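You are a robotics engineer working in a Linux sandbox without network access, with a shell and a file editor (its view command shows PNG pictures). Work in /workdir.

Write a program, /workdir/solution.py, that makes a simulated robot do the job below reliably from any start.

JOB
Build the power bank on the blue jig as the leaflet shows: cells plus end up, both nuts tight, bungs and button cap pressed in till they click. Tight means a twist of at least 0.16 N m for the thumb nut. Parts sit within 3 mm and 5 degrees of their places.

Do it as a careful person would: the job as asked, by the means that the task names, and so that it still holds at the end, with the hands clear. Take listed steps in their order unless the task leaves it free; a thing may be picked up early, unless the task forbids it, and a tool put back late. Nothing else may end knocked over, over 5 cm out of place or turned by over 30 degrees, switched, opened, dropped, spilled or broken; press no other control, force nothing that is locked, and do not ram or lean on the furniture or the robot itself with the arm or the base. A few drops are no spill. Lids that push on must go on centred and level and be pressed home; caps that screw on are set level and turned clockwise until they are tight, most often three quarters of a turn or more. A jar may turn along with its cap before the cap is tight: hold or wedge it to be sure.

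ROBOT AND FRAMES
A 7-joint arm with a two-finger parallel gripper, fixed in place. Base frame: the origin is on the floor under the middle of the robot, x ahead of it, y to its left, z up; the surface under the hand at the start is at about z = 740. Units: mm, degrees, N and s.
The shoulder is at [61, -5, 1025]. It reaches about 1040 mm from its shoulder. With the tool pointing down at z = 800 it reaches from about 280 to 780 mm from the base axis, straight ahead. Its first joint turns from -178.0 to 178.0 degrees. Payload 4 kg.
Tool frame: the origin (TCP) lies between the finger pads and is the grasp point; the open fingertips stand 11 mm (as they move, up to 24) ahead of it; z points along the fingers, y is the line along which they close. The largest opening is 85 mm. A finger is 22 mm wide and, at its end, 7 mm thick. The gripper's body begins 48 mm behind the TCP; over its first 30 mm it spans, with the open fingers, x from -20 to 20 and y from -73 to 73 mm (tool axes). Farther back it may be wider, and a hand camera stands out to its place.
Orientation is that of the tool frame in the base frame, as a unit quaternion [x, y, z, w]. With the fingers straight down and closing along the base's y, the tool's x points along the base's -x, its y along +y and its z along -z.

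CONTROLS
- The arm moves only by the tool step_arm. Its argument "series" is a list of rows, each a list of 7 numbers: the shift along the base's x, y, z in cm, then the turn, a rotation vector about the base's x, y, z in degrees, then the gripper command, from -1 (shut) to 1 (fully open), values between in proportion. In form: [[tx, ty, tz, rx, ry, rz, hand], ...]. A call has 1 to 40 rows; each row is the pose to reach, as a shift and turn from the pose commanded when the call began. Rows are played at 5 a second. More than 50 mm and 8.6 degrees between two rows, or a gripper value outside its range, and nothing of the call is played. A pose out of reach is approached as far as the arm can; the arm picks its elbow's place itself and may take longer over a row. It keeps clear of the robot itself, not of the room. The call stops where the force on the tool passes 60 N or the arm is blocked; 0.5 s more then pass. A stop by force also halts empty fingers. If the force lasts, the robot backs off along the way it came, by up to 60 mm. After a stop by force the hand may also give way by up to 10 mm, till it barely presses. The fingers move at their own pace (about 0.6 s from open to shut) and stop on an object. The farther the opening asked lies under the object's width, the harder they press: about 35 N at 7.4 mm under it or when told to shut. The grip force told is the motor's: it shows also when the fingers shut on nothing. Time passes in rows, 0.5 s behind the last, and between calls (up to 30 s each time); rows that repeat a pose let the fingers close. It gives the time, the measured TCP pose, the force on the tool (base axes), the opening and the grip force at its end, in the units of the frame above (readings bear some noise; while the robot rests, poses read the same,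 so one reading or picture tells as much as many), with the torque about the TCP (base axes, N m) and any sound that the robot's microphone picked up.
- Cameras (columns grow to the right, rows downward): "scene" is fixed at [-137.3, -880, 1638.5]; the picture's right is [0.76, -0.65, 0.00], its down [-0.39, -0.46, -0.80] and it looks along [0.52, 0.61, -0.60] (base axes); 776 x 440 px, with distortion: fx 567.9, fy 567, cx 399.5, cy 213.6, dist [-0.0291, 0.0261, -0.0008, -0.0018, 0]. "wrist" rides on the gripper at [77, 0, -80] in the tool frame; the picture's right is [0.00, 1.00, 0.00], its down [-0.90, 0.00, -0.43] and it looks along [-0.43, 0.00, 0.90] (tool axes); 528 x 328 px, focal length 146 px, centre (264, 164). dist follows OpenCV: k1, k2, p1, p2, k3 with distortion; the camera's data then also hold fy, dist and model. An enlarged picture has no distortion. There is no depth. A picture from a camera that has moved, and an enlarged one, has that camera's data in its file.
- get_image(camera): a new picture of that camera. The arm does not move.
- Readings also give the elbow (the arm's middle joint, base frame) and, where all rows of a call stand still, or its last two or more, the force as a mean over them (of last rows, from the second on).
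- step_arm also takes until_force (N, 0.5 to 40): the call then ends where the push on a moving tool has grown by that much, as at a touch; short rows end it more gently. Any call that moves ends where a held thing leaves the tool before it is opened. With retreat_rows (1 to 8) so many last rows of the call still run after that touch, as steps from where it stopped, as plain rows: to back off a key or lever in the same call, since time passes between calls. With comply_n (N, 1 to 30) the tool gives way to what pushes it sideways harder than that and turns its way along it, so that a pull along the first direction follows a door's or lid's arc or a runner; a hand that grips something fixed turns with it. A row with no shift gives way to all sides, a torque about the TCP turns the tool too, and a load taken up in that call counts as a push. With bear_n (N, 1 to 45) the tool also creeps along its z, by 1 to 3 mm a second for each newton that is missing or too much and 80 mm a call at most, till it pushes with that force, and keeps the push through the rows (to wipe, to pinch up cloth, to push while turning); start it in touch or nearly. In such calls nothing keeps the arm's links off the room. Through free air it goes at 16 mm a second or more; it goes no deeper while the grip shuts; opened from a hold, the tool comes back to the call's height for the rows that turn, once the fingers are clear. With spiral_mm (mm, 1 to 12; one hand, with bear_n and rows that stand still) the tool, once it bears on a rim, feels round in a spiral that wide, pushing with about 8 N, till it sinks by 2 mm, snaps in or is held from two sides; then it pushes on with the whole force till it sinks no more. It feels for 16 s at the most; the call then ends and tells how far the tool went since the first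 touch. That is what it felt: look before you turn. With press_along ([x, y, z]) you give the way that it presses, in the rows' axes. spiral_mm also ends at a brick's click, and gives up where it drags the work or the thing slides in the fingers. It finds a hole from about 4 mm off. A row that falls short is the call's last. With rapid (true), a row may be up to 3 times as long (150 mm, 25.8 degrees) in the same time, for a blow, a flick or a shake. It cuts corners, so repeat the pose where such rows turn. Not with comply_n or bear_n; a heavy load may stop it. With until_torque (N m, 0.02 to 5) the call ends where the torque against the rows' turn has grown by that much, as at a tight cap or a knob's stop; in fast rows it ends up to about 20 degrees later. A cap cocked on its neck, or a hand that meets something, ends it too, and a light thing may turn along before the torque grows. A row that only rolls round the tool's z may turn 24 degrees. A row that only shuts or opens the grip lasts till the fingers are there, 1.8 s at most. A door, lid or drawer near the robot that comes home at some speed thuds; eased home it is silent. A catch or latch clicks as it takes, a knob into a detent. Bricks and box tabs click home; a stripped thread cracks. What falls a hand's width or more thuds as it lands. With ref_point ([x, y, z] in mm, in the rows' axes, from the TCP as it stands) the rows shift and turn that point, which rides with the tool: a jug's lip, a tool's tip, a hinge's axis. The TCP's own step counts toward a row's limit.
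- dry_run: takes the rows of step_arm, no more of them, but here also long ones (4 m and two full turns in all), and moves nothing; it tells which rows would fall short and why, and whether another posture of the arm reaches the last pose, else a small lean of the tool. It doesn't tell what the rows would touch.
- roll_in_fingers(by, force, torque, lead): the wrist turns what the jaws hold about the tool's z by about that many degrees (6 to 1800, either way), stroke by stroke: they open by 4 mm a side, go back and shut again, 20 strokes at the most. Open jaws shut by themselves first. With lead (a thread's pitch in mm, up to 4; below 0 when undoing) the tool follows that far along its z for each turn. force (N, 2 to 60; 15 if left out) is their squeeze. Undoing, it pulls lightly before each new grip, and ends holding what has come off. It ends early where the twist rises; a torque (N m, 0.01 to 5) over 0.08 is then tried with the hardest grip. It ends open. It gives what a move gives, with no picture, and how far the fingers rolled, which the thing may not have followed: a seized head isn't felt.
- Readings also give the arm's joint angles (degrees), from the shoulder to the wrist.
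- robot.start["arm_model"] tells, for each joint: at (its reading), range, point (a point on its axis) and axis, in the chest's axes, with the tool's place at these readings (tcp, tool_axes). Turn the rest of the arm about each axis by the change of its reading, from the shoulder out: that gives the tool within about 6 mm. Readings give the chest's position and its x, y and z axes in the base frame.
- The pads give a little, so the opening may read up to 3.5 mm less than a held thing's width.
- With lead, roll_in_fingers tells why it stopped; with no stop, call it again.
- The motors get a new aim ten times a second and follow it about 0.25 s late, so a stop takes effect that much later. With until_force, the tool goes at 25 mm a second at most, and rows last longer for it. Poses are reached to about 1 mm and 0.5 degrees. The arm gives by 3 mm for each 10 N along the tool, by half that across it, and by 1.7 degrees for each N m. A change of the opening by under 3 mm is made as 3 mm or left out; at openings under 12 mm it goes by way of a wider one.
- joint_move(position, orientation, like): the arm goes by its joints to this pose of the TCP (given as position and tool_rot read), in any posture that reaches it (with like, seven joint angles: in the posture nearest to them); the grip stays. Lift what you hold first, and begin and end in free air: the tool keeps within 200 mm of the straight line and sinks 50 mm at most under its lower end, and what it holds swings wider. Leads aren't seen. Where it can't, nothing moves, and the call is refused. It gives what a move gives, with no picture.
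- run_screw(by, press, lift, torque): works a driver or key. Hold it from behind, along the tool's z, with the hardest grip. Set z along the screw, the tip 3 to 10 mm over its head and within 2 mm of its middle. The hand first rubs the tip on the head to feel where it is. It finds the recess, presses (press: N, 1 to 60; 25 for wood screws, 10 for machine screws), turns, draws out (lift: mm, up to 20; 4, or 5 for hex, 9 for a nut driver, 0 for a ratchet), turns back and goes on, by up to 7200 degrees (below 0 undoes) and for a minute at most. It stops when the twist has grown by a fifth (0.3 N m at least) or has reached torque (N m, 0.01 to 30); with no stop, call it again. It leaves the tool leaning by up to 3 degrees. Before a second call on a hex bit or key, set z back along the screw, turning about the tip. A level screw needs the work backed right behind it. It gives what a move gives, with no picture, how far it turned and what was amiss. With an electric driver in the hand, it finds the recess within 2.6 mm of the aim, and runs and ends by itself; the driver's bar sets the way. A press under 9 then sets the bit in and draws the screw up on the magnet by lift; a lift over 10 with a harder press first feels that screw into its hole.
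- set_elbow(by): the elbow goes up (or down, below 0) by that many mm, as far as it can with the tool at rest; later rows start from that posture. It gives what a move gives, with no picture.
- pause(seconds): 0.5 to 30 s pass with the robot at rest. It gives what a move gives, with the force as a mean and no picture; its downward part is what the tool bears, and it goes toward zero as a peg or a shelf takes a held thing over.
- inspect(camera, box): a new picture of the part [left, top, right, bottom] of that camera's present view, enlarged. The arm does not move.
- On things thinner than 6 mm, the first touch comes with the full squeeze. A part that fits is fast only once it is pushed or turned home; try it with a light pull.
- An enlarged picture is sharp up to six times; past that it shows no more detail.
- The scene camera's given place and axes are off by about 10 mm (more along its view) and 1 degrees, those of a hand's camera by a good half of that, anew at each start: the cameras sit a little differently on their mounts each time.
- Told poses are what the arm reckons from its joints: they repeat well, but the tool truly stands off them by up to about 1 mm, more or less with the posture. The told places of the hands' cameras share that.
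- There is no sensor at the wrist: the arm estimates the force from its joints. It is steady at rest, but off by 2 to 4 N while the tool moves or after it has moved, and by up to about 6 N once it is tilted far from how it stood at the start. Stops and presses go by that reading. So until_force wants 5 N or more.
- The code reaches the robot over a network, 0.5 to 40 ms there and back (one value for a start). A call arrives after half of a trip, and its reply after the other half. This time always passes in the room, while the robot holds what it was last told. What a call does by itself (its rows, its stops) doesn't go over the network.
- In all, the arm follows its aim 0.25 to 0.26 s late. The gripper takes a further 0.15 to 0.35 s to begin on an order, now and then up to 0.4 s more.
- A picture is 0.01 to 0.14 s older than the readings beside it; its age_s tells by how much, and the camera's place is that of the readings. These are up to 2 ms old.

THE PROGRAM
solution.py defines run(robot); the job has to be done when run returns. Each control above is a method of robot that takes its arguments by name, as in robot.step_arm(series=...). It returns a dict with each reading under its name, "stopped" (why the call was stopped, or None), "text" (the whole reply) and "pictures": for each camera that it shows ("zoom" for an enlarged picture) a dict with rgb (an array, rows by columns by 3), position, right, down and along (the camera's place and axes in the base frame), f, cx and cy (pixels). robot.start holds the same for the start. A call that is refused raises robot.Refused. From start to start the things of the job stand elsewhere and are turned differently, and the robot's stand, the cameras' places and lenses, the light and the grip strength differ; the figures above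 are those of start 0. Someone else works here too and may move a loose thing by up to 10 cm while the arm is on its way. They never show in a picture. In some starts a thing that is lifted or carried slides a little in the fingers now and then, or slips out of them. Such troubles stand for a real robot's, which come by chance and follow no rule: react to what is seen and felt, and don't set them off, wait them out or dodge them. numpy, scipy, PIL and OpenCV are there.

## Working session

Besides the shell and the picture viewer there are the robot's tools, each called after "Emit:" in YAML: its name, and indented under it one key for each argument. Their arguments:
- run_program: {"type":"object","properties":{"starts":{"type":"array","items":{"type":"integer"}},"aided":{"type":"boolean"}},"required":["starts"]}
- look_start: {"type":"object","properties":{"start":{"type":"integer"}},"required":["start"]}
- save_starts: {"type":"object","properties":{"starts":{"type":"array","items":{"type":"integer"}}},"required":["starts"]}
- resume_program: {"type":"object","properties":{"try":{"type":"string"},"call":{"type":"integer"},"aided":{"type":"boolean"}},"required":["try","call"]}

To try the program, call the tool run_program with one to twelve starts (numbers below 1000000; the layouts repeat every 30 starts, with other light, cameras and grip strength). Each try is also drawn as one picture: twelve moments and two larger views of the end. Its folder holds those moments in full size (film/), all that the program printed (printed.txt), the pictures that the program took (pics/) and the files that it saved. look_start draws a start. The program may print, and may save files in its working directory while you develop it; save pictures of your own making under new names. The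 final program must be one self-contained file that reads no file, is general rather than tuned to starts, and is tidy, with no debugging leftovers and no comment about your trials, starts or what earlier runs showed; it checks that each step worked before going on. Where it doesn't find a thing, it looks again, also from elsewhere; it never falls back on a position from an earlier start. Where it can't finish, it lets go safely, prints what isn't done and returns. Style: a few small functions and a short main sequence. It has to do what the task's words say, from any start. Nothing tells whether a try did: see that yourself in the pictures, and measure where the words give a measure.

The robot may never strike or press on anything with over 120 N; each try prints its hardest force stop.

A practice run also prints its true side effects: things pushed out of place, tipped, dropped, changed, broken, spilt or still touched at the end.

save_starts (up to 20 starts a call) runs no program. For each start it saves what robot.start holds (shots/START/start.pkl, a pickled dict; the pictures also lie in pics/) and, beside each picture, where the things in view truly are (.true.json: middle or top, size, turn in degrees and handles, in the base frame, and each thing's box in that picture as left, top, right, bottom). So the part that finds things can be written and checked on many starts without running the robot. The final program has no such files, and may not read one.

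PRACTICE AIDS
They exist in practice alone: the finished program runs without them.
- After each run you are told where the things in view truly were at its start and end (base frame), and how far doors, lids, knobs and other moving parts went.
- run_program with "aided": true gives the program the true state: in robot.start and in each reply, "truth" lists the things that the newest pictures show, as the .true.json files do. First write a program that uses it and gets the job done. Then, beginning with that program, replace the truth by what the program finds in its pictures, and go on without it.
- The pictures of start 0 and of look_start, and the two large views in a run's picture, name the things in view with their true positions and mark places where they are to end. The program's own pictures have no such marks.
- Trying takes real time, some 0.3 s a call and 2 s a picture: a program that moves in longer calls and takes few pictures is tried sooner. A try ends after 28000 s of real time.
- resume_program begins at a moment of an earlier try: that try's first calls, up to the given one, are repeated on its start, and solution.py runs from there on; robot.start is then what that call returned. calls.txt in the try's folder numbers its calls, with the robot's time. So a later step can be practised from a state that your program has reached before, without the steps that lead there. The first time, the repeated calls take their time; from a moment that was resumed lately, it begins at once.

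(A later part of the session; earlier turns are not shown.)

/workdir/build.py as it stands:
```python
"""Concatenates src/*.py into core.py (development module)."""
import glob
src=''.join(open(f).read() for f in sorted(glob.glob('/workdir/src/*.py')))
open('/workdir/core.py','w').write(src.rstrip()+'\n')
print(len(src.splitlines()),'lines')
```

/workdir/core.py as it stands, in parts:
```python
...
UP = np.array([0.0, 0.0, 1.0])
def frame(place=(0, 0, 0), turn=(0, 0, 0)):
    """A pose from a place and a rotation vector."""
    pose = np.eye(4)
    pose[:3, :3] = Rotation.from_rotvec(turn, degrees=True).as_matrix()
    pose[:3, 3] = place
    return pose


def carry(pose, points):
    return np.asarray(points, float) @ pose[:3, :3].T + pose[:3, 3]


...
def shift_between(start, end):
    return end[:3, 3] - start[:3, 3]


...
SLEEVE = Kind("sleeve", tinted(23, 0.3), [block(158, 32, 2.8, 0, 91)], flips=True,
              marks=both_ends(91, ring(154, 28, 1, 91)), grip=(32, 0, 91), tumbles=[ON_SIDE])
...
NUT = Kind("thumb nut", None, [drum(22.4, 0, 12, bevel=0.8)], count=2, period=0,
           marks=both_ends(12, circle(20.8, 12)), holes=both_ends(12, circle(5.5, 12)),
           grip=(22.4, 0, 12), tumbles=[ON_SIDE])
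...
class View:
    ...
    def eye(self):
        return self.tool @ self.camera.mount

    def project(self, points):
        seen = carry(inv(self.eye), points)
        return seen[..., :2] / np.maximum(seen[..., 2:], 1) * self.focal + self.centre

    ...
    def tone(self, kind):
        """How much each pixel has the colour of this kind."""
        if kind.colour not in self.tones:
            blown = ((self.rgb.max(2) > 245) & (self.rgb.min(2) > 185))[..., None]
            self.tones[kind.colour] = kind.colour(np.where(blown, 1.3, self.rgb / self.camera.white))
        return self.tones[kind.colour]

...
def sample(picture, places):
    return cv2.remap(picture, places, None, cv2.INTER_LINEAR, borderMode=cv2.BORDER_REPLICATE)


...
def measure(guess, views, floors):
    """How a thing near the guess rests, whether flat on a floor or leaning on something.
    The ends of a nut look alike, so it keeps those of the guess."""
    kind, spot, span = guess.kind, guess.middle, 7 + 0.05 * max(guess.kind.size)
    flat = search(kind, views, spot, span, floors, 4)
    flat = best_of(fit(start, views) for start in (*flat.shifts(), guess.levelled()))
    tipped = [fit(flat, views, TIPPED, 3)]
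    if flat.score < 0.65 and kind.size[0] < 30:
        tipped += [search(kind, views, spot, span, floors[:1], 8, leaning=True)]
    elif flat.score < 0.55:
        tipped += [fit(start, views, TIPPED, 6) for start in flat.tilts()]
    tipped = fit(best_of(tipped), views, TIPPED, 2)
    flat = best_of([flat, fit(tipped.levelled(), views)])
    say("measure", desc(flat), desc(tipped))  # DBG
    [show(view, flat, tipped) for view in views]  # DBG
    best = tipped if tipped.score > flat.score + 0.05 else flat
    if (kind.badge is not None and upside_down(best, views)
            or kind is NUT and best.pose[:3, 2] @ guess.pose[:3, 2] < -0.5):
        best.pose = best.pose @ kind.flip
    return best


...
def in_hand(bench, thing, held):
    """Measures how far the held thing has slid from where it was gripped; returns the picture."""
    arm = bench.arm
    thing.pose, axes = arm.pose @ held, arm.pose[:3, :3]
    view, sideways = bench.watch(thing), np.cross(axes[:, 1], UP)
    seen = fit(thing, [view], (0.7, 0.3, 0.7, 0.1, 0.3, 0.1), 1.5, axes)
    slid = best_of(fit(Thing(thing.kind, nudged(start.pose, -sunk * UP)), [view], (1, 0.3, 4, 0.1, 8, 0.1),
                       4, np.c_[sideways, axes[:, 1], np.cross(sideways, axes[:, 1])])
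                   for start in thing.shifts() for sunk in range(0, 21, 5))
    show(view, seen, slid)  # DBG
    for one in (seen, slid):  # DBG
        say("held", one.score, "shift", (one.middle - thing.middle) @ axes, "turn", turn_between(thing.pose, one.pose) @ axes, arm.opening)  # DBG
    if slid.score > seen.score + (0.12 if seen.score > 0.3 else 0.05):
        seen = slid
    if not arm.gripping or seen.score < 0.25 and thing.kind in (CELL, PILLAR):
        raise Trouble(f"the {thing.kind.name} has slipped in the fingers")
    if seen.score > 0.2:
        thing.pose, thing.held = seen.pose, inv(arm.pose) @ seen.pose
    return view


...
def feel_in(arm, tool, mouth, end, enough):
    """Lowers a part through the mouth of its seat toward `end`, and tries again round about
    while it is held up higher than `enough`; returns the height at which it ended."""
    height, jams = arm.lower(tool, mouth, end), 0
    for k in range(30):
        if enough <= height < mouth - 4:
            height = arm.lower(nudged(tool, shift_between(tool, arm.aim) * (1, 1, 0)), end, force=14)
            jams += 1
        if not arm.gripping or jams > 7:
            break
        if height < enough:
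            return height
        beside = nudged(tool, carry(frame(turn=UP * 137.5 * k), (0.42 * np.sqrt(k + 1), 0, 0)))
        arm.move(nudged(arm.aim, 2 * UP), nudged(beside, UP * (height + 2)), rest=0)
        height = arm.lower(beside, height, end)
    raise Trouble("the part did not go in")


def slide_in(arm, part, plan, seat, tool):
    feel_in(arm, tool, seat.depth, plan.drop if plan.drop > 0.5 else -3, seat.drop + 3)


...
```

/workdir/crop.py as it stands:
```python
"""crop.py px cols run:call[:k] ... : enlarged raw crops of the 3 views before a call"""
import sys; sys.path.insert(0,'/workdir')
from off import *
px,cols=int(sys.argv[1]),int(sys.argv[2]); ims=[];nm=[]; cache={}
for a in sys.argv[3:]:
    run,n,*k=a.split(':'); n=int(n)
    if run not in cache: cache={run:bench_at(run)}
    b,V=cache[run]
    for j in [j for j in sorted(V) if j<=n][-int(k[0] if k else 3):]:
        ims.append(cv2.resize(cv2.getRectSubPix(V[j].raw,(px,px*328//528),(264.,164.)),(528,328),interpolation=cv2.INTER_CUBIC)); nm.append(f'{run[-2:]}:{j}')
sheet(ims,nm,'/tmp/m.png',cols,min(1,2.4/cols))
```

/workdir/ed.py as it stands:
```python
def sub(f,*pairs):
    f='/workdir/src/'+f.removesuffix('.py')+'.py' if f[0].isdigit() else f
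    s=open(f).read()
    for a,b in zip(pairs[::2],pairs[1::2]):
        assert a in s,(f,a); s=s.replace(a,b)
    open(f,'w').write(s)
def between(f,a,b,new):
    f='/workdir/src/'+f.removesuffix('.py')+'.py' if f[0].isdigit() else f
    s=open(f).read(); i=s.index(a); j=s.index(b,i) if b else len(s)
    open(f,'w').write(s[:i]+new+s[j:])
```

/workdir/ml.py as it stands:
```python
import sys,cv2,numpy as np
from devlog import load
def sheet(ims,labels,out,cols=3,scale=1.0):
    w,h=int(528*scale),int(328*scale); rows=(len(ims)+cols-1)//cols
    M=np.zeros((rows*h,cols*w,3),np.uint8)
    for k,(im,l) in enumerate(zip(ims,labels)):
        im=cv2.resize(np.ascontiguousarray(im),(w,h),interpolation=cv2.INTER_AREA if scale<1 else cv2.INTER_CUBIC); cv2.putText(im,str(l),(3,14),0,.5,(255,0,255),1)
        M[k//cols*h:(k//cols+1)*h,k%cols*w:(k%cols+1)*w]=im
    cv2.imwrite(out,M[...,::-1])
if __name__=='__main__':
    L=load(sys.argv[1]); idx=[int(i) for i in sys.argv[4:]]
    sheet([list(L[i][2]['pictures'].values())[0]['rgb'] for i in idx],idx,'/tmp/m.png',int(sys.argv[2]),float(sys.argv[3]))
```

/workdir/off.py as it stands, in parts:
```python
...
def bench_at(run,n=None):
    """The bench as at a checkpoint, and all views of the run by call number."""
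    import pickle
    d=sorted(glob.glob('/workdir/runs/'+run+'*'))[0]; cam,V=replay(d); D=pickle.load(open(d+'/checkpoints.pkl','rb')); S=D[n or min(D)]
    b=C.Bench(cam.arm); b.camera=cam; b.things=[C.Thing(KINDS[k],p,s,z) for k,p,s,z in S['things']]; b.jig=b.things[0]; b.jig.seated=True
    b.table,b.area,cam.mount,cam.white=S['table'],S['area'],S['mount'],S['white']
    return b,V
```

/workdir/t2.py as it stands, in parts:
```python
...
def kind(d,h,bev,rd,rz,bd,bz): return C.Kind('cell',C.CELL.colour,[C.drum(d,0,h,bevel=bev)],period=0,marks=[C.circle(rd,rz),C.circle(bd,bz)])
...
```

View /tmp/m.png

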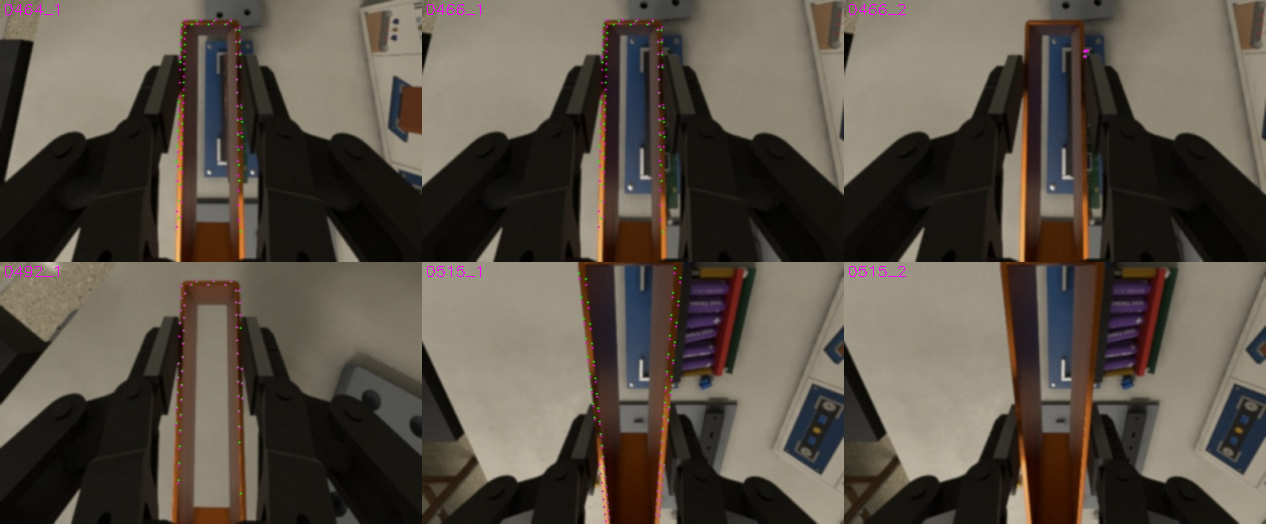

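```bash
cd /workdir && python - <<'E'
import glob,numpy as np,collections
for d in sorted(glob.glob('runs/02[4-8]_*')):
    try: T=open(d+'/trace.txt').read().split('\n')
    except: continue
    H=[];cur=None
    for k,t in enumerate(T):
        if '=====' in t: cur=t.split('===== ')[1]
        if '] guide' in t: H=[]
        if '] lower [' in t and ',' not in t.split('lower [')[1].split(']')[0] and not t.split('lower [')[1].startswith('0]'): H.append(round(eval(t.split('end ')[1].split(']')[0]+']')[2]))
        if ('confirm ' in t or 'TROUBLE' in t) and H: print(d[5:],cur,H,t.split('] ')[1][:30]); H=[]
E
for s in 73 92; do grep "nut" runs/028_start$s/trace.txt | grep -v "hover\|stock" | cut -c1-120; grep -o "nut([^)]*)" <(grep stock runs/028_start$s/trace.txt); done
```

```text
024_start30 pillar -69 [0] confirm pillar(546.5,-64.7,799
024_start32 pillar -69 [11, 11, 11, 11, 11, 11, 11, 11, 11, 11, 11, 11, 11, 11, 11, 10, 10, 11, 10, 10, 10, 9, 10, 9, 9, 9, 9, 10, 9, 9] TROUBLE the part did not go in
024_start32 sleeve 0 [3, 3, 3, 3, 3, 3, 3, 3, 4, 3, 4, 3, 3, 3, 3, 3, 3] confirm sleeve(546.4,105.8,805
024_start34 cell -31.5 [10, 10, 10, 10, 10, 9, 9, 9, 9, 9, 9, 9, 9, 8, 9, 8, 8, 8, 8, 8, 8, 8, 7, 7, 7, 8, 7, 7, 7, 7] TROUBLE the part did not go in
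024_start35 pillar -69 [82] confirm pillar(545.3,-64.6,798
024_start38 cell -52.5 [6, 6, 6, 6, 6, 6, 6, 6, 6, 6, 6, 6, 5, 6, 6, 6, 6, 5, 5, 5, 5, 5, 5, 5, 5, 5, 5, 5, 5, 5] TROUBLE the part did not go in
024_start38 cell -52.5 [7, 7, 7, 7, 7, 6, 7, 7, 7, 6, 6, 6, 7, 7, 7, 6, 7, 6, 6, 7, 6, 6, 6, 6, 7, 6, 6, 6, 6, 6] TROUBLE the part did not go in
024_start38 cell -52.5 [6, 6, 6, 6, 6, 6, 6, 6, 6, 6, 6, 6, 6, 6, 6, 6, 6, 6, 6, 6, 6, 6, 6, 6] TROUBLE the part did not go in
024_start38 cell -52.5 [6, 6, 6, 6, 6, 6, 6, 6, 6, 6, 6, 6, 6, 6, 6, 6, 6, 6, 6, 6, 6, 6, 6, 6, 6, 6, 6, 6, 6] TROUBLE the part did not go in
024_start38 cell -52.5 [6, 6, 6, 6, 6, 6, 6, 6, 6, 6, 6, 6, 6, 6, 6, 6, 6, 6, 7, 6, 6, 6, 6, 6, 6, 6, 6, 6, 6, 6] TROUBLE the part did not go in
024_start40 pillar -69 [0] confirm pillar(546.8,85.9,799.
024_start45 pillar 69 [2] confirm pillar(546.5,222.7,799
026_start62 pillar 69 [1] confirm pillar(545.6,174.2,799
026_start65 sleeve 0 [1] confirm sleeve(547.4,4.1,806.2
026_start66 pillar -69 [0] confirm pillar(546.0,35.9,799.
026_start70 sleeve 0 [12] confirm sleeve(546.0,153.6,805
026_start72 cell -52.5 [8, 8, 7, 8, 7, 7, 7, 7] TROUBLE the part did not go in
026_start72 pillar -69 [0] confirm pillar(547.0,36.9,799.
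027_start105 pillar -69 [57, 56, 56, 56, 56, 56, 56, 56] TROUBLE the part did not go in
027_start106 pillar 69 [1] confirm pillar(547.3,173.0,799
027_start109 sleeve 0 [52, 49, 49, 47, 47, 47, 47, 46] TROUBLE the part did not go in
028_start76 pillar -69 [1] confirm pillar(545.9,36.4,799.
028_start77 sleeve 0 [13, 13] confirm sleeve(544.4,5.6,805.9
028_start78 pillar -69 [80, -1] confirm pillar(546.8,-162.9,79
028_start78 pillar 69 [0] confirm pillar(546.6,-25.9,798
028_start78 sleeve 0 [-1] confirm sleeve(546.9,-94.8,805
028_start92 board 0 [-1] confirm board(547.3,104.9,840.
028_start93 sleeve 0 [80, 26, 27, 26, 26, 26, 26, 26] TROUBLE the part did not go in
028_start93 sleeve 0 [28, 28, 29, 28, 28, -4] confirm sleeve(546.0,104.4,807
028_start93 sleeve 0 [29, -3] confirm sleeve(547.0,104.4,807
028_start94 contact bar 0 [1] confirm bar(547.2,55.2,826.7 y
[417] ===== thumb nut -69
[423] measure nut(739.3,-20.0,750.6 y-39.2 t90.0 s0.38) nut(739.8,-20.3,751.2 y-74.8 t145.9 s0.71)
[455] measure nut(349.7,-345.0,751.2 y-50.1 t89.4 s0.71) nut(349.7,-344.9,751.3 y-50.0 t89.9 s0.70)
[487] measure nut(457.2,-211.6,746.1 y17.9 t0.2 s0.71) nut(457.2,-211.4,746.1 y16.5 t1.7 s0.69)
[514] measure nut(456.2,-211.5,746.0 y5.9 t0.4 s0.70) nut(456.2,-211.5,746.0 y6.4 t1.5 s0.70)
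[542] measure nut(349.0,-344.9,751.1 y98.5 t90.2 s0.70) nut(349.0,-344.9,751.1 y124.7 t90.1 s0.69)
[573] measure nut(456.1,-211.9,745.8 y3.0 t0.3 s0.70) nut(456.1,-211.7,745.9 y2.9 t1.8 s0.71)
[600] confirm nut(545.9,85.6,867.0 y90.1 t0.0 s0.63) [0.02, -0.7, 0.41]
[600] ===== thumb nut 69
[606] measure nut(785.7,-117.8,746.0 y0.6 t0.3 s0.70) nut(785.6,-117.8,745.9 y0.0 t2.5 s0.68)
[629] measure nut(457.4,-211.9,746.0 y-103.5 t0.1 s0.71) nut(457.4,-211.8,745.9 y-102.7 t1.5 s0.70)
[656] confirm nut(546.7,223.9,866.9 y89.7 t0.0 s0.65) [0.65, -0.38, 0.21]
nut(785.5,-117.9,746.0 y-1.6 t0.1 s0.73)
nut(740.4,-19.6,750.8 y138.0 t90.0 s0.45)
[471] ===== thumb nut -69
[477] measure nut(439.8,-17.5,746.0 y-7.4 t0.7 s0.68) nut(439.7,-17.4,746.0 y-6.9 t1.6 s0.68)
[504] confirm nut(545.6,36.2,866.4 y90.1 t0.0 s0.66) [-0.89, 0.21, -0.37]
[504] ===== thumb nut 69
[510] measure nut(702.2,-307.2,750.5 y137.8 t89.9 s0.33) nut(702.3,-307.1,751.1 y-91.4 t146.9 s0.69)
[533] measure nut(406.4,-287.4,751.1 y97.6 t90.0 s0.64) nut(406.4,-287.4,751.0 y8.4 t90.3 s0.64)
[566] measure nut(284.9,389.8,745.9 y-0.0 t0.2 s0.66) nut(284.9,389.8,745.9 y0.2 t0.3 s0.66)
[593] measure nut(400.8,294.1,746.1 y36.4 t179.8 s0.68) nut(400.8,294.1,746.1 y36.1 t179.5 s0.68)
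[624] measure nut(407.5,-285.2,751.5 y-40.1 t90.1 s0.67) nut(407.6,-285.2,751.5 y-40.1 t90.7 s0.66)
[658] measure nut(285.4,390.7,746.0 y105.7 t0.1 s0.66) nut(285.3,390.7,746.0 y104.7 t0.5 s0.66)
[685] confirm nut(546.5,174.3,867.0 y90.0 t0.0 s0.62) [0.39, 0.29, 0.19]
nut(439.5,-17.7,746.1 y-1.9 t0.0 s0.64)
nut(705.8,-300.7,766.7 y52.7 t90.0 s0.38)
```

```bash
cd /workdir && python - <<'E'
from ed import *
sub('70_work','''    if slid.score > seen.score + (0.12 if seen.score > 0.3 else 0.05):''','''    if slid.score > seen.score + (0.12 if seen.score > 0.3 and thing.kind.size[0] < 100 else 0.05):''',
'jams > 7','jams > 3',
'''    feel_in(arm, tool, seat.depth, plan.drop if plan.drop > 0.5 else -3, seat.drop + 3)
''','''    """Lowers a part home. A sleeve that binds is left to slide on by itself, as pulling it off
    would lift the work."""
    try:
        feel_in(arm, tool, seat.depth, plan.drop if plan.drop > 0.5 else -3, seat.drop + 3)
    except Trouble:
        if part.kind is not SLEEVE or shift_between(tool, arm.pose)[2] > 70:
            raise
''')
sub('40_find','''kind is NUT and best.pose[:3, 2] @ guess.pose[:3, 2] < -0.5):''','''kind is NUT and best.pose[:3, 2] @ (guess.pose[:3, 2] + 0.8 * UP) < 0):''')
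E
python build.py; mkdir -p old/src_028b; cp src/*.py old/src_028b/; cat resume.py; cat resume.txt; ls start0/pics; cat runs/028_start93/calls.txt | sed -n 440,446p
```

```text
1619 lines
"""Continues from a checkpoint named in /workdir/resume.txt: '<run dir> <call>'."""
import pickle, core as C, devlog
KINDS={k.name:k for k in vars(C).values() if isinstance(k,C.Kind)}
def restore(robot):
    d,n=open('/workdir/resume.txt').read().split()[:2]
    S=pickle.load(open(f'/workdir/runs/{d}/checkpoints.pkl','rb'))[int(n)]
    arm=C.Arm(robot); b=C.Bench(arm); arm.asked=S['asked']
    b.things=[C.Thing(KINDS[k],p,s,z) for k,p,s,z in S['things']]; b.jig=b.things[0]; b.jig.seated=True
    b.table,b.area,b.camera.mount,b.camera.white=S['table'],S['area'],S['mount'],S['white']
    exec(open('/workdir/resume.txt').read().partition('\n')[2],dict(b=b,C=C))
    return b
def run(robot):
    b=restore(robot)
    try: C.build(b)
    except (C.Trouble,robot.Refused) as t: print('Not done:',t)
    b.arm.move(C.reachable(C.nudged(b.arm.aim,100*C.UP)))
024_start35 495
t=[t for t in b.things if t.kind is C.NUT and not t.seated][0]; t.pose=C.frame((318,368,740))
000_scene.json
000_scene.png
000_wrist.json
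000_wrist.png
440 786.6 s inspect
441 788.6 s step_arm
442 788.6 s inspect
443 790.6 s step_arm
444 790.7 s inspect
445 799.8 s step_arm
446 799.8 s inspect
```

View /workdir/runs/028_start94/film.png

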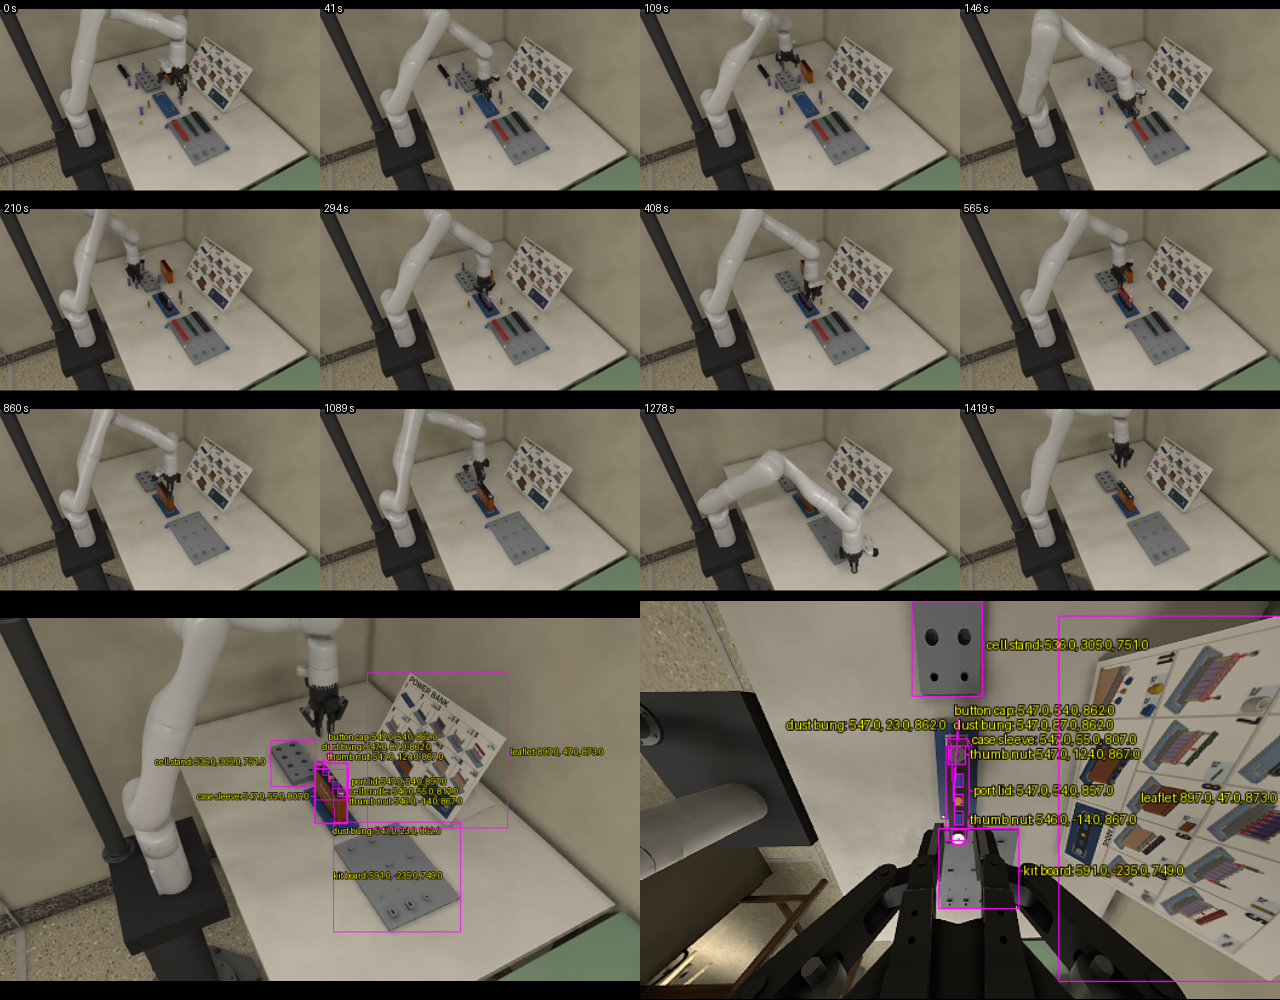

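```bash
cd /workdir && ls pics | head -30; ls runs | head -8; ls runs/001*/pics runs/002*/pics | head -60
```

```text
002_start0
003_start0
004_start0
005_start0
006_start0
008_start0
009_start0
010_start0
runs/002_start0/pics:
000_scene.json
000_scene.png
000_wrist.json
000_wrist.png
001_zoom.json
001_zoom.png
002_zoom.json
002_zoom.png
003_zoom.json
003_zoom.png
004_zoom.json
004_zoom.png
005_zoom.json
005_zoom.png
006_zoom.json
006_zoom.png
007_zoom.json
007_zoom.png
008_zoom.json
008_zoom.png
009_zoom.json
009_zoom.pngls: cannot access 'runs/001*/pics': No such file or directory
```

```bash
cd /workdir && rm -f /tmp/m.png; python - <<'E'
import glob,cv2
from ml import sheet
F=sorted(glob.glob('runs/002_start0/pics/*zoom.png'))+sorted(glob.glob('runs/003_start0/pics/*.png'))
print(len(F))
sheet([cv2.resize(cv2.imread(f)[...,::-1],(528,328)) for f in F[:30]],[f[5:8]+f[-13:-4] for f in F[:30]],'/tmp/m.png',6,0.4)
E
```

```text
17
```

View /tmp/m.png

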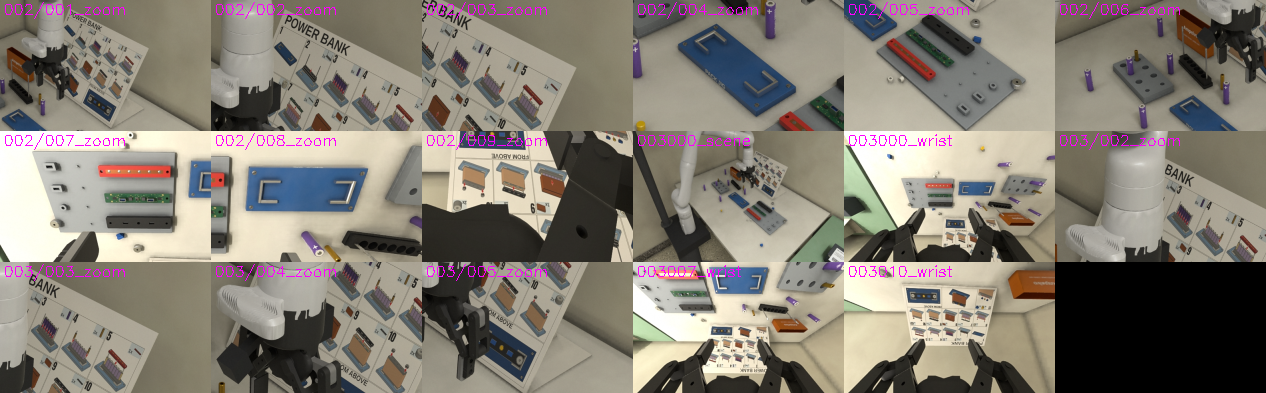

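```bash
cd /workdir && rm -f /tmp/m.png; ls runs/004_start0/pics | grep png | tr '\n' ' '; python - <<'E'
import glob,cv2
from ml import sheet
F=sorted(glob.glob('runs/004_start0/pics/*zoom.png'))[:4]
sheet([cv2.resize(cv2.rotate(cv2.imread(f),cv2.ROTATE_180)[...,::-1],(528,328)) for f in F],[f[5:8]+f[-13:-4] for f in F],'/tmp/m.png',2,1.2)
E
```

```text
000_scene.png 000_wrist.png 002_wrist.png 003_zoom.png 004_zoom.png 005_zoom.png 006_zoom.png 010_zoom.png 012_zoom.png 013_zoom.png 016_zoom.png 018_wrist.png 019_zoom.png 023_wrist.png 024_zoom.png 
```

View /tmp/m.png

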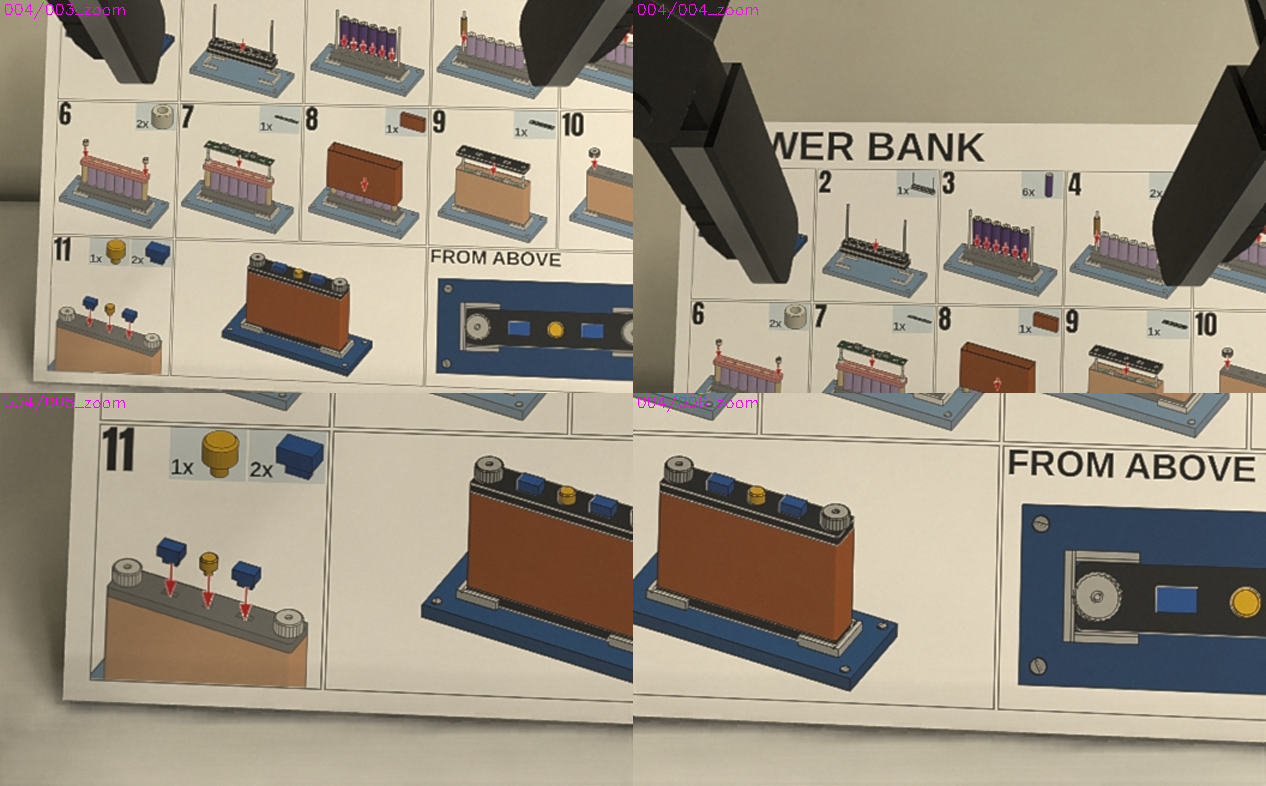

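```bash
cd /workdir && rm -f /tmp/m.png; grep -h "measure sleeve" runs/027_start107/trace.txt runs/027_start104/trace.txt runs/028_start75/trace.txt| cut -c1-80; python crop.py 528 3 027_start107:538 027_start104:532 028_start75:$(grep -h "measure sleeve" runs/028_start75/trace.txt | head -1 | tr -d '[' | cut -d']' -f1)
```

```text
[516] measure sleeve(780.8,385.8,784.8 y50.9 t0.2 s0.63) sleeve(780.7,386.0,784.
[539] measure sleeve(786.0,387.7,785.0 y52.8 t0.7 s0.63) sleeve(786.0,387.7,785.
[529] measure sleeve(754.6,409.7,785.4 y111.9 t0.2 s0.68) sleeve(754.6,409.7,785
[553] measure sleeve(377.4,-150.7,785.4 y35.2 t0.0 s0.72) sleeve(377.4,-150.7,78
[357] measure sleeve(752.3,481.6,785.1 y13.5 t0.3 s0.69) sleeve(752.3,481.5,785.
```

View /tmp/m.png

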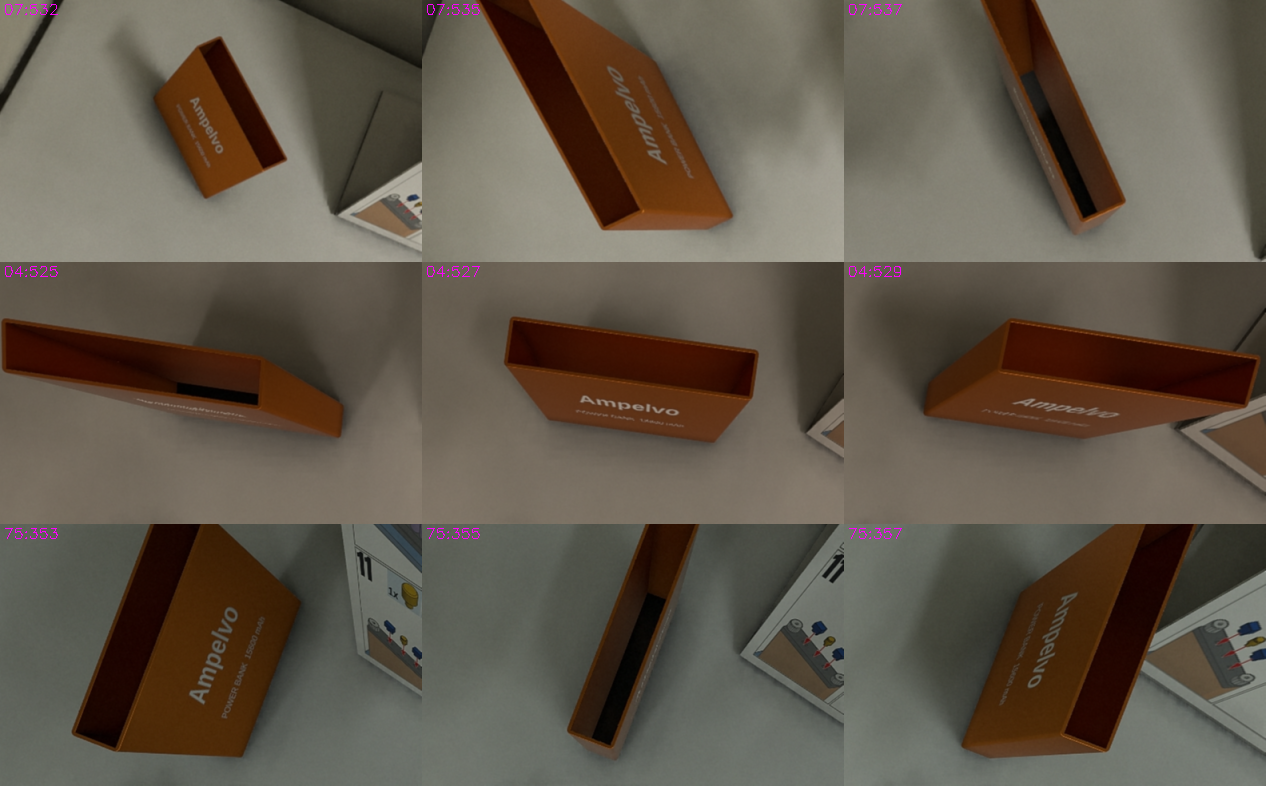

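```bash
cd /workdir && cat off.py; rm -f /tmp/m.png; python - <<'E'
import sys; sys.path.insert(0,'/workdir')
from off import *
import core as C, numpy as np, cv2
ims=[]
for run,n,m,yaw in (('028_start75',357,(752.3,481.6,739.6),13.5),('027_start104',529,(754.6,409.7,739.9),111.9)):
    b,V=bench_at(run)
    P=C.frame(m,(0,0,yaw))
    for j in [j for j in sorted(V) if j<=n][-3:]:
        v=V[j]; s=np.sign(C.carry(C.inv(P),v.eye[:3,3])[1])
        X,Z=np.meshgrid(np.arange(-79,79,.5),np.arange(91,0,-.5))
        pts=C.carry(P,np.dstack([-s*X,0*X+16*s,Z])); px=v.project(pts).astype(np.float32)
        ims.append(np.vstack([C.sample(v.rgb,px).clip(0,255)*1.5,np.repeat(255*C.sample(v.tone(C.SLEEVE),px)[...,None],3,2)]).clip(0,255).astype(np.uint8))
        t=C.sample(v.tone(C.SLEEVE),px)[:,98:218].mean(1); print(j,[round(float(t[int((91-z)*2)]),1) for z in range(26,68,3)])
cv2.imwrite('/tmp/m.png',np.hstack(ims[:1]+ims[2:3]+ims[4:])[...,::-1])
E
```

```text
"""Offline helpers: rebuild views from a logged run."""
import glob,types,numpy as np,cv2
from devlog import load
from ml import sheet
import core as C
def replay(d):
    L=load(d); robot=types.SimpleNamespace(start=L[0][2]); arm=C.Arm(robot); cam=C.Camera(arm); out={}
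    for i,(n,kw,r) in enumerate(L):
        if 'position' in r: arm.note(r)
        if 'zoom' in r['pictures'] and kw.get('camera')=='wrist': out[i]=C.View(cam,r['pictures']['zoom']); out[i].i=i; out[i].raw=r['pictures']['zoom']['rgb']
    return cam,out
def survey(s):
    cam,v=replay(glob.glob(f'/workdir/runs/01[12]_start{s}')[0]); v=list(v.values()); return cam,v[:15],v[15:]
X,Y=np.mgrid[1000:150:-1,780:-700:-1]
def ortho(views,z=745):
    P=np.dstack([X,Y,np.full(X.shape,z)]); best=np.full(X.shape,9.); out=np.zeros(X.shape+(3,),np.uint8)
    for v in views:
        p=v.project(P).astype(np.float32); d=(abs(p-(264,164))/(264,164)).max(2); m=(d<best)&(d<1); best[m]=d[m]
        out[m]=cv2.remap(v.raw,p[...,0],p[...,1],cv2.INTER_LINEAR)[m]
    return out
def draw(v,things,crop=None):
    im=v.raw.copy()
    for t in things:
        if (C.carry(C.inv(v.eye),t.middle)[2]<20): continue
        P,n,rim=v.outline(t.kind,t.pose,90); P=C.carry(t.pose,P)
        for p in v.project(P[v.shows(P)]): cv2.circle(im,tuple((p*16).astype(int)),6,(255,0,255),-1,cv2.LINE_AA,4)
    if crop:
        c=v.project(things[0].middle); im=cv2.getRectSubPix(im,(crop,crop*328//528),tuple(map(float,c)))
    return im
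def desc(t): 
    m=t.middle; return f"{t.kind.name[-6:]}({m[0]:.1f},{m[1]:.1f},{m[2]:.1f}) yaw{C.heading(t.pose[:3,0]):.1f} tilt{C.angle(t.pose[:3,2],C.UP):.0f} s{t.score:.2f}"
def calibrated(s):
    cam,vs,cs=survey(s)
    cam.white=np.median(np.vstack([v.rgb[::8,::8].reshape(-1,3) for v in vs]),0).astype(np.float32)
    p=next(C.spots(C.JIG,vs,np.array([(400,-300),(700,400)]),750,[])); jig=C.search(C.JIG,[v for v in vs if v.shows(p[None],-30)[0]],p,40,[740])
    near=[v for v in vs if v.shows(jig.middle[None],-30)[0]]
    jig=C.calibrate(cam,jig,cs+near)
    return cam,vs,cs,jig
def bench_of(s):
    cam,vs,cs,jig=calibrated(s); b=C.Bench(cam.arm); b.camera=cam; jig.pose[2,3]=740; b.jig=jig; b.things=[jig]; b.area=jig.middle[:2]+C.TABLE
    return b,vs
KINDS={k.name:k for k in vars(C).values() if isinstance(k,C.Kind)}
def known(s):
    import pickle
    b,vs=bench_of(s); b.things=[C.Thing(KINDS[n],p,sc) for n,p,sc in pickle.load(open(f'/tmp/things{s}.pkl','rb'))]; b.jig=b.things[0]; return b,vs
def bench_at(run,n=None):
    """The bench as at a checkpoint, and all views of the run by call number."""
    import pickle
    d=sorted(glob.glob('/workdir/runs/'+run+'*'))[0]; cam,V=replay(d); D=pickle.load(open(d+'/checkpoints.pkl','rb')); S=D[n or min(D)]
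    b=C.Bench(cam.arm); b.camera=cam; b.things=[C.Thing(KINDS[k],p,s,z) for k,p,s,z in S['things']]; b.jig=b.things[0]; b.jig.seated=True
    b.table,b.area,cam.mount,cam.white=S['table'],S['area'],S['mount'],S['white']
    return b,V
353 [1.0, 1.0, 0.6, 0.9, 1.0, 1.0, 1.0, 1.0, 1.0, 0.5, 0.4, 0.4, 0.8, 1.0]
355 [0.0, 0.0, 0.0, 0.0, 0.0, 0.0, 0.0, 0.0, 0.0, 0.0, 0.0, 0.0, 0.0, 0.1]
357 [1.0, 1.0, 0.6, 0.9, 1.0, 1.0, 1.0, 1.0, 1.0, 0.5, 0.4, 0.4, 0.9, 1.0]
525 [0.2, 0.2, 0.2, 0.2, 0.3, 0.3, 0.2, 0.1, 0.0, 0.0, 0.0, 0.1, 0.2, 0.3]
527 [1.0, 0.7, 0.5, 0.9, 1.0, 1.0, 1.0, 1.0, 0.8, 0.3, 0.3, 0.2, 0.7, 1.0]
529 [1.0, 0.8, 0.4, 0.7, 1.0, 1.0, 1.0, 1.0, 0.9, 0.3, 0.1, 0.1, 0.4, 0.9]
```

View /tmp/m.png

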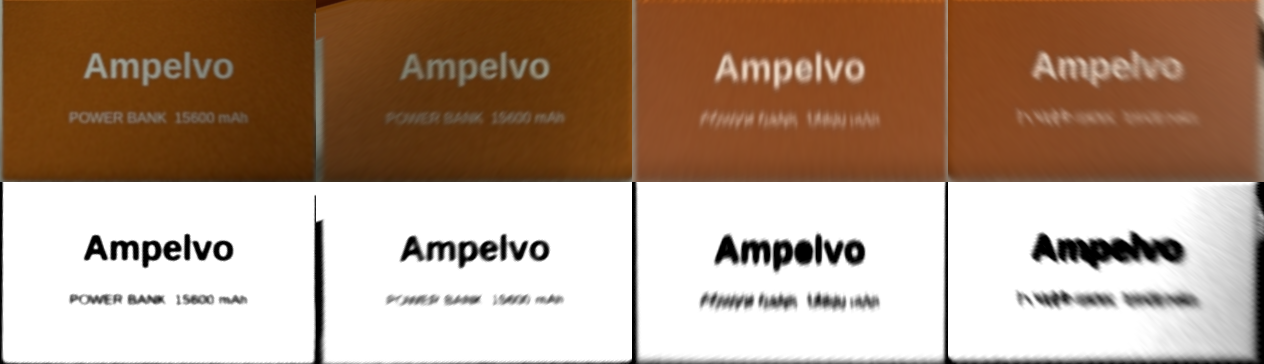

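```bash
cd /workdir && ls && wc -l src/*.py core.py && cat dev_solution.py && cat build.py
```

```text
__pycache__
build.py
collect.py
core.py
crop.py
dev_solution.py
devlog.py
ds.py
ed.py
exp.py
fixck.py
jl.py
lg.py
meas.py
ml.py
mont.py
off.py
old
pics
resume.py
resume.txt
runs
shots
solution.py
src
st.py
start0
stress.py
t1.py
t2.py
t_cal.py
t_cal2.py
t_chain.py
t_disc.py
t_elbow.py
t_fing.py
t_fing2.py
t_flip.py
t_ik.py
t_meas.py
t_plan.py
t_res.py
t_show.py
t_slide.py
t_slips.py
t_tumble.py
tr.py
tt.sh
vs.py
    24 src/00_head.py
     1 src/05_dbg.py
    77 src/10_geom.py
   209 src/20_arm.py
   198 src/25_kinds.py
   172 src/30_view.py
   193 src/40_find.py
   223 src/50_bench.py
   180 src/60_plan.py
   342 src/70_work.py
  1619 core.py
  3238 total
import sys,os,time,pickle,traceback
sys.path.insert(0,'/workdir')
import devlog, core, cv2
cv2.setNumThreads(1)
MODE='core'
def run(robot):
    r=devlog.Logged(robot)
    try:
        if robot.start['time_s']<1: __import__(MODE).run(r)
        else:
            import resume; resume.run(r)
    except RuntimeError as e: print(e)
    except Exception: traceback.print_exc(file=sys.stdout)
    finally: r.save()
"""Concatenates src/*.py into core.py (development module)."""
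import glob
src=''.join(open(f).read() for f in sorted(glob.glob('/workdir/src/*.py')))
open('/workdir/core.py','w').write(src.rstrip()+'\n')
print(len(src.splitlines()),'lines')
```

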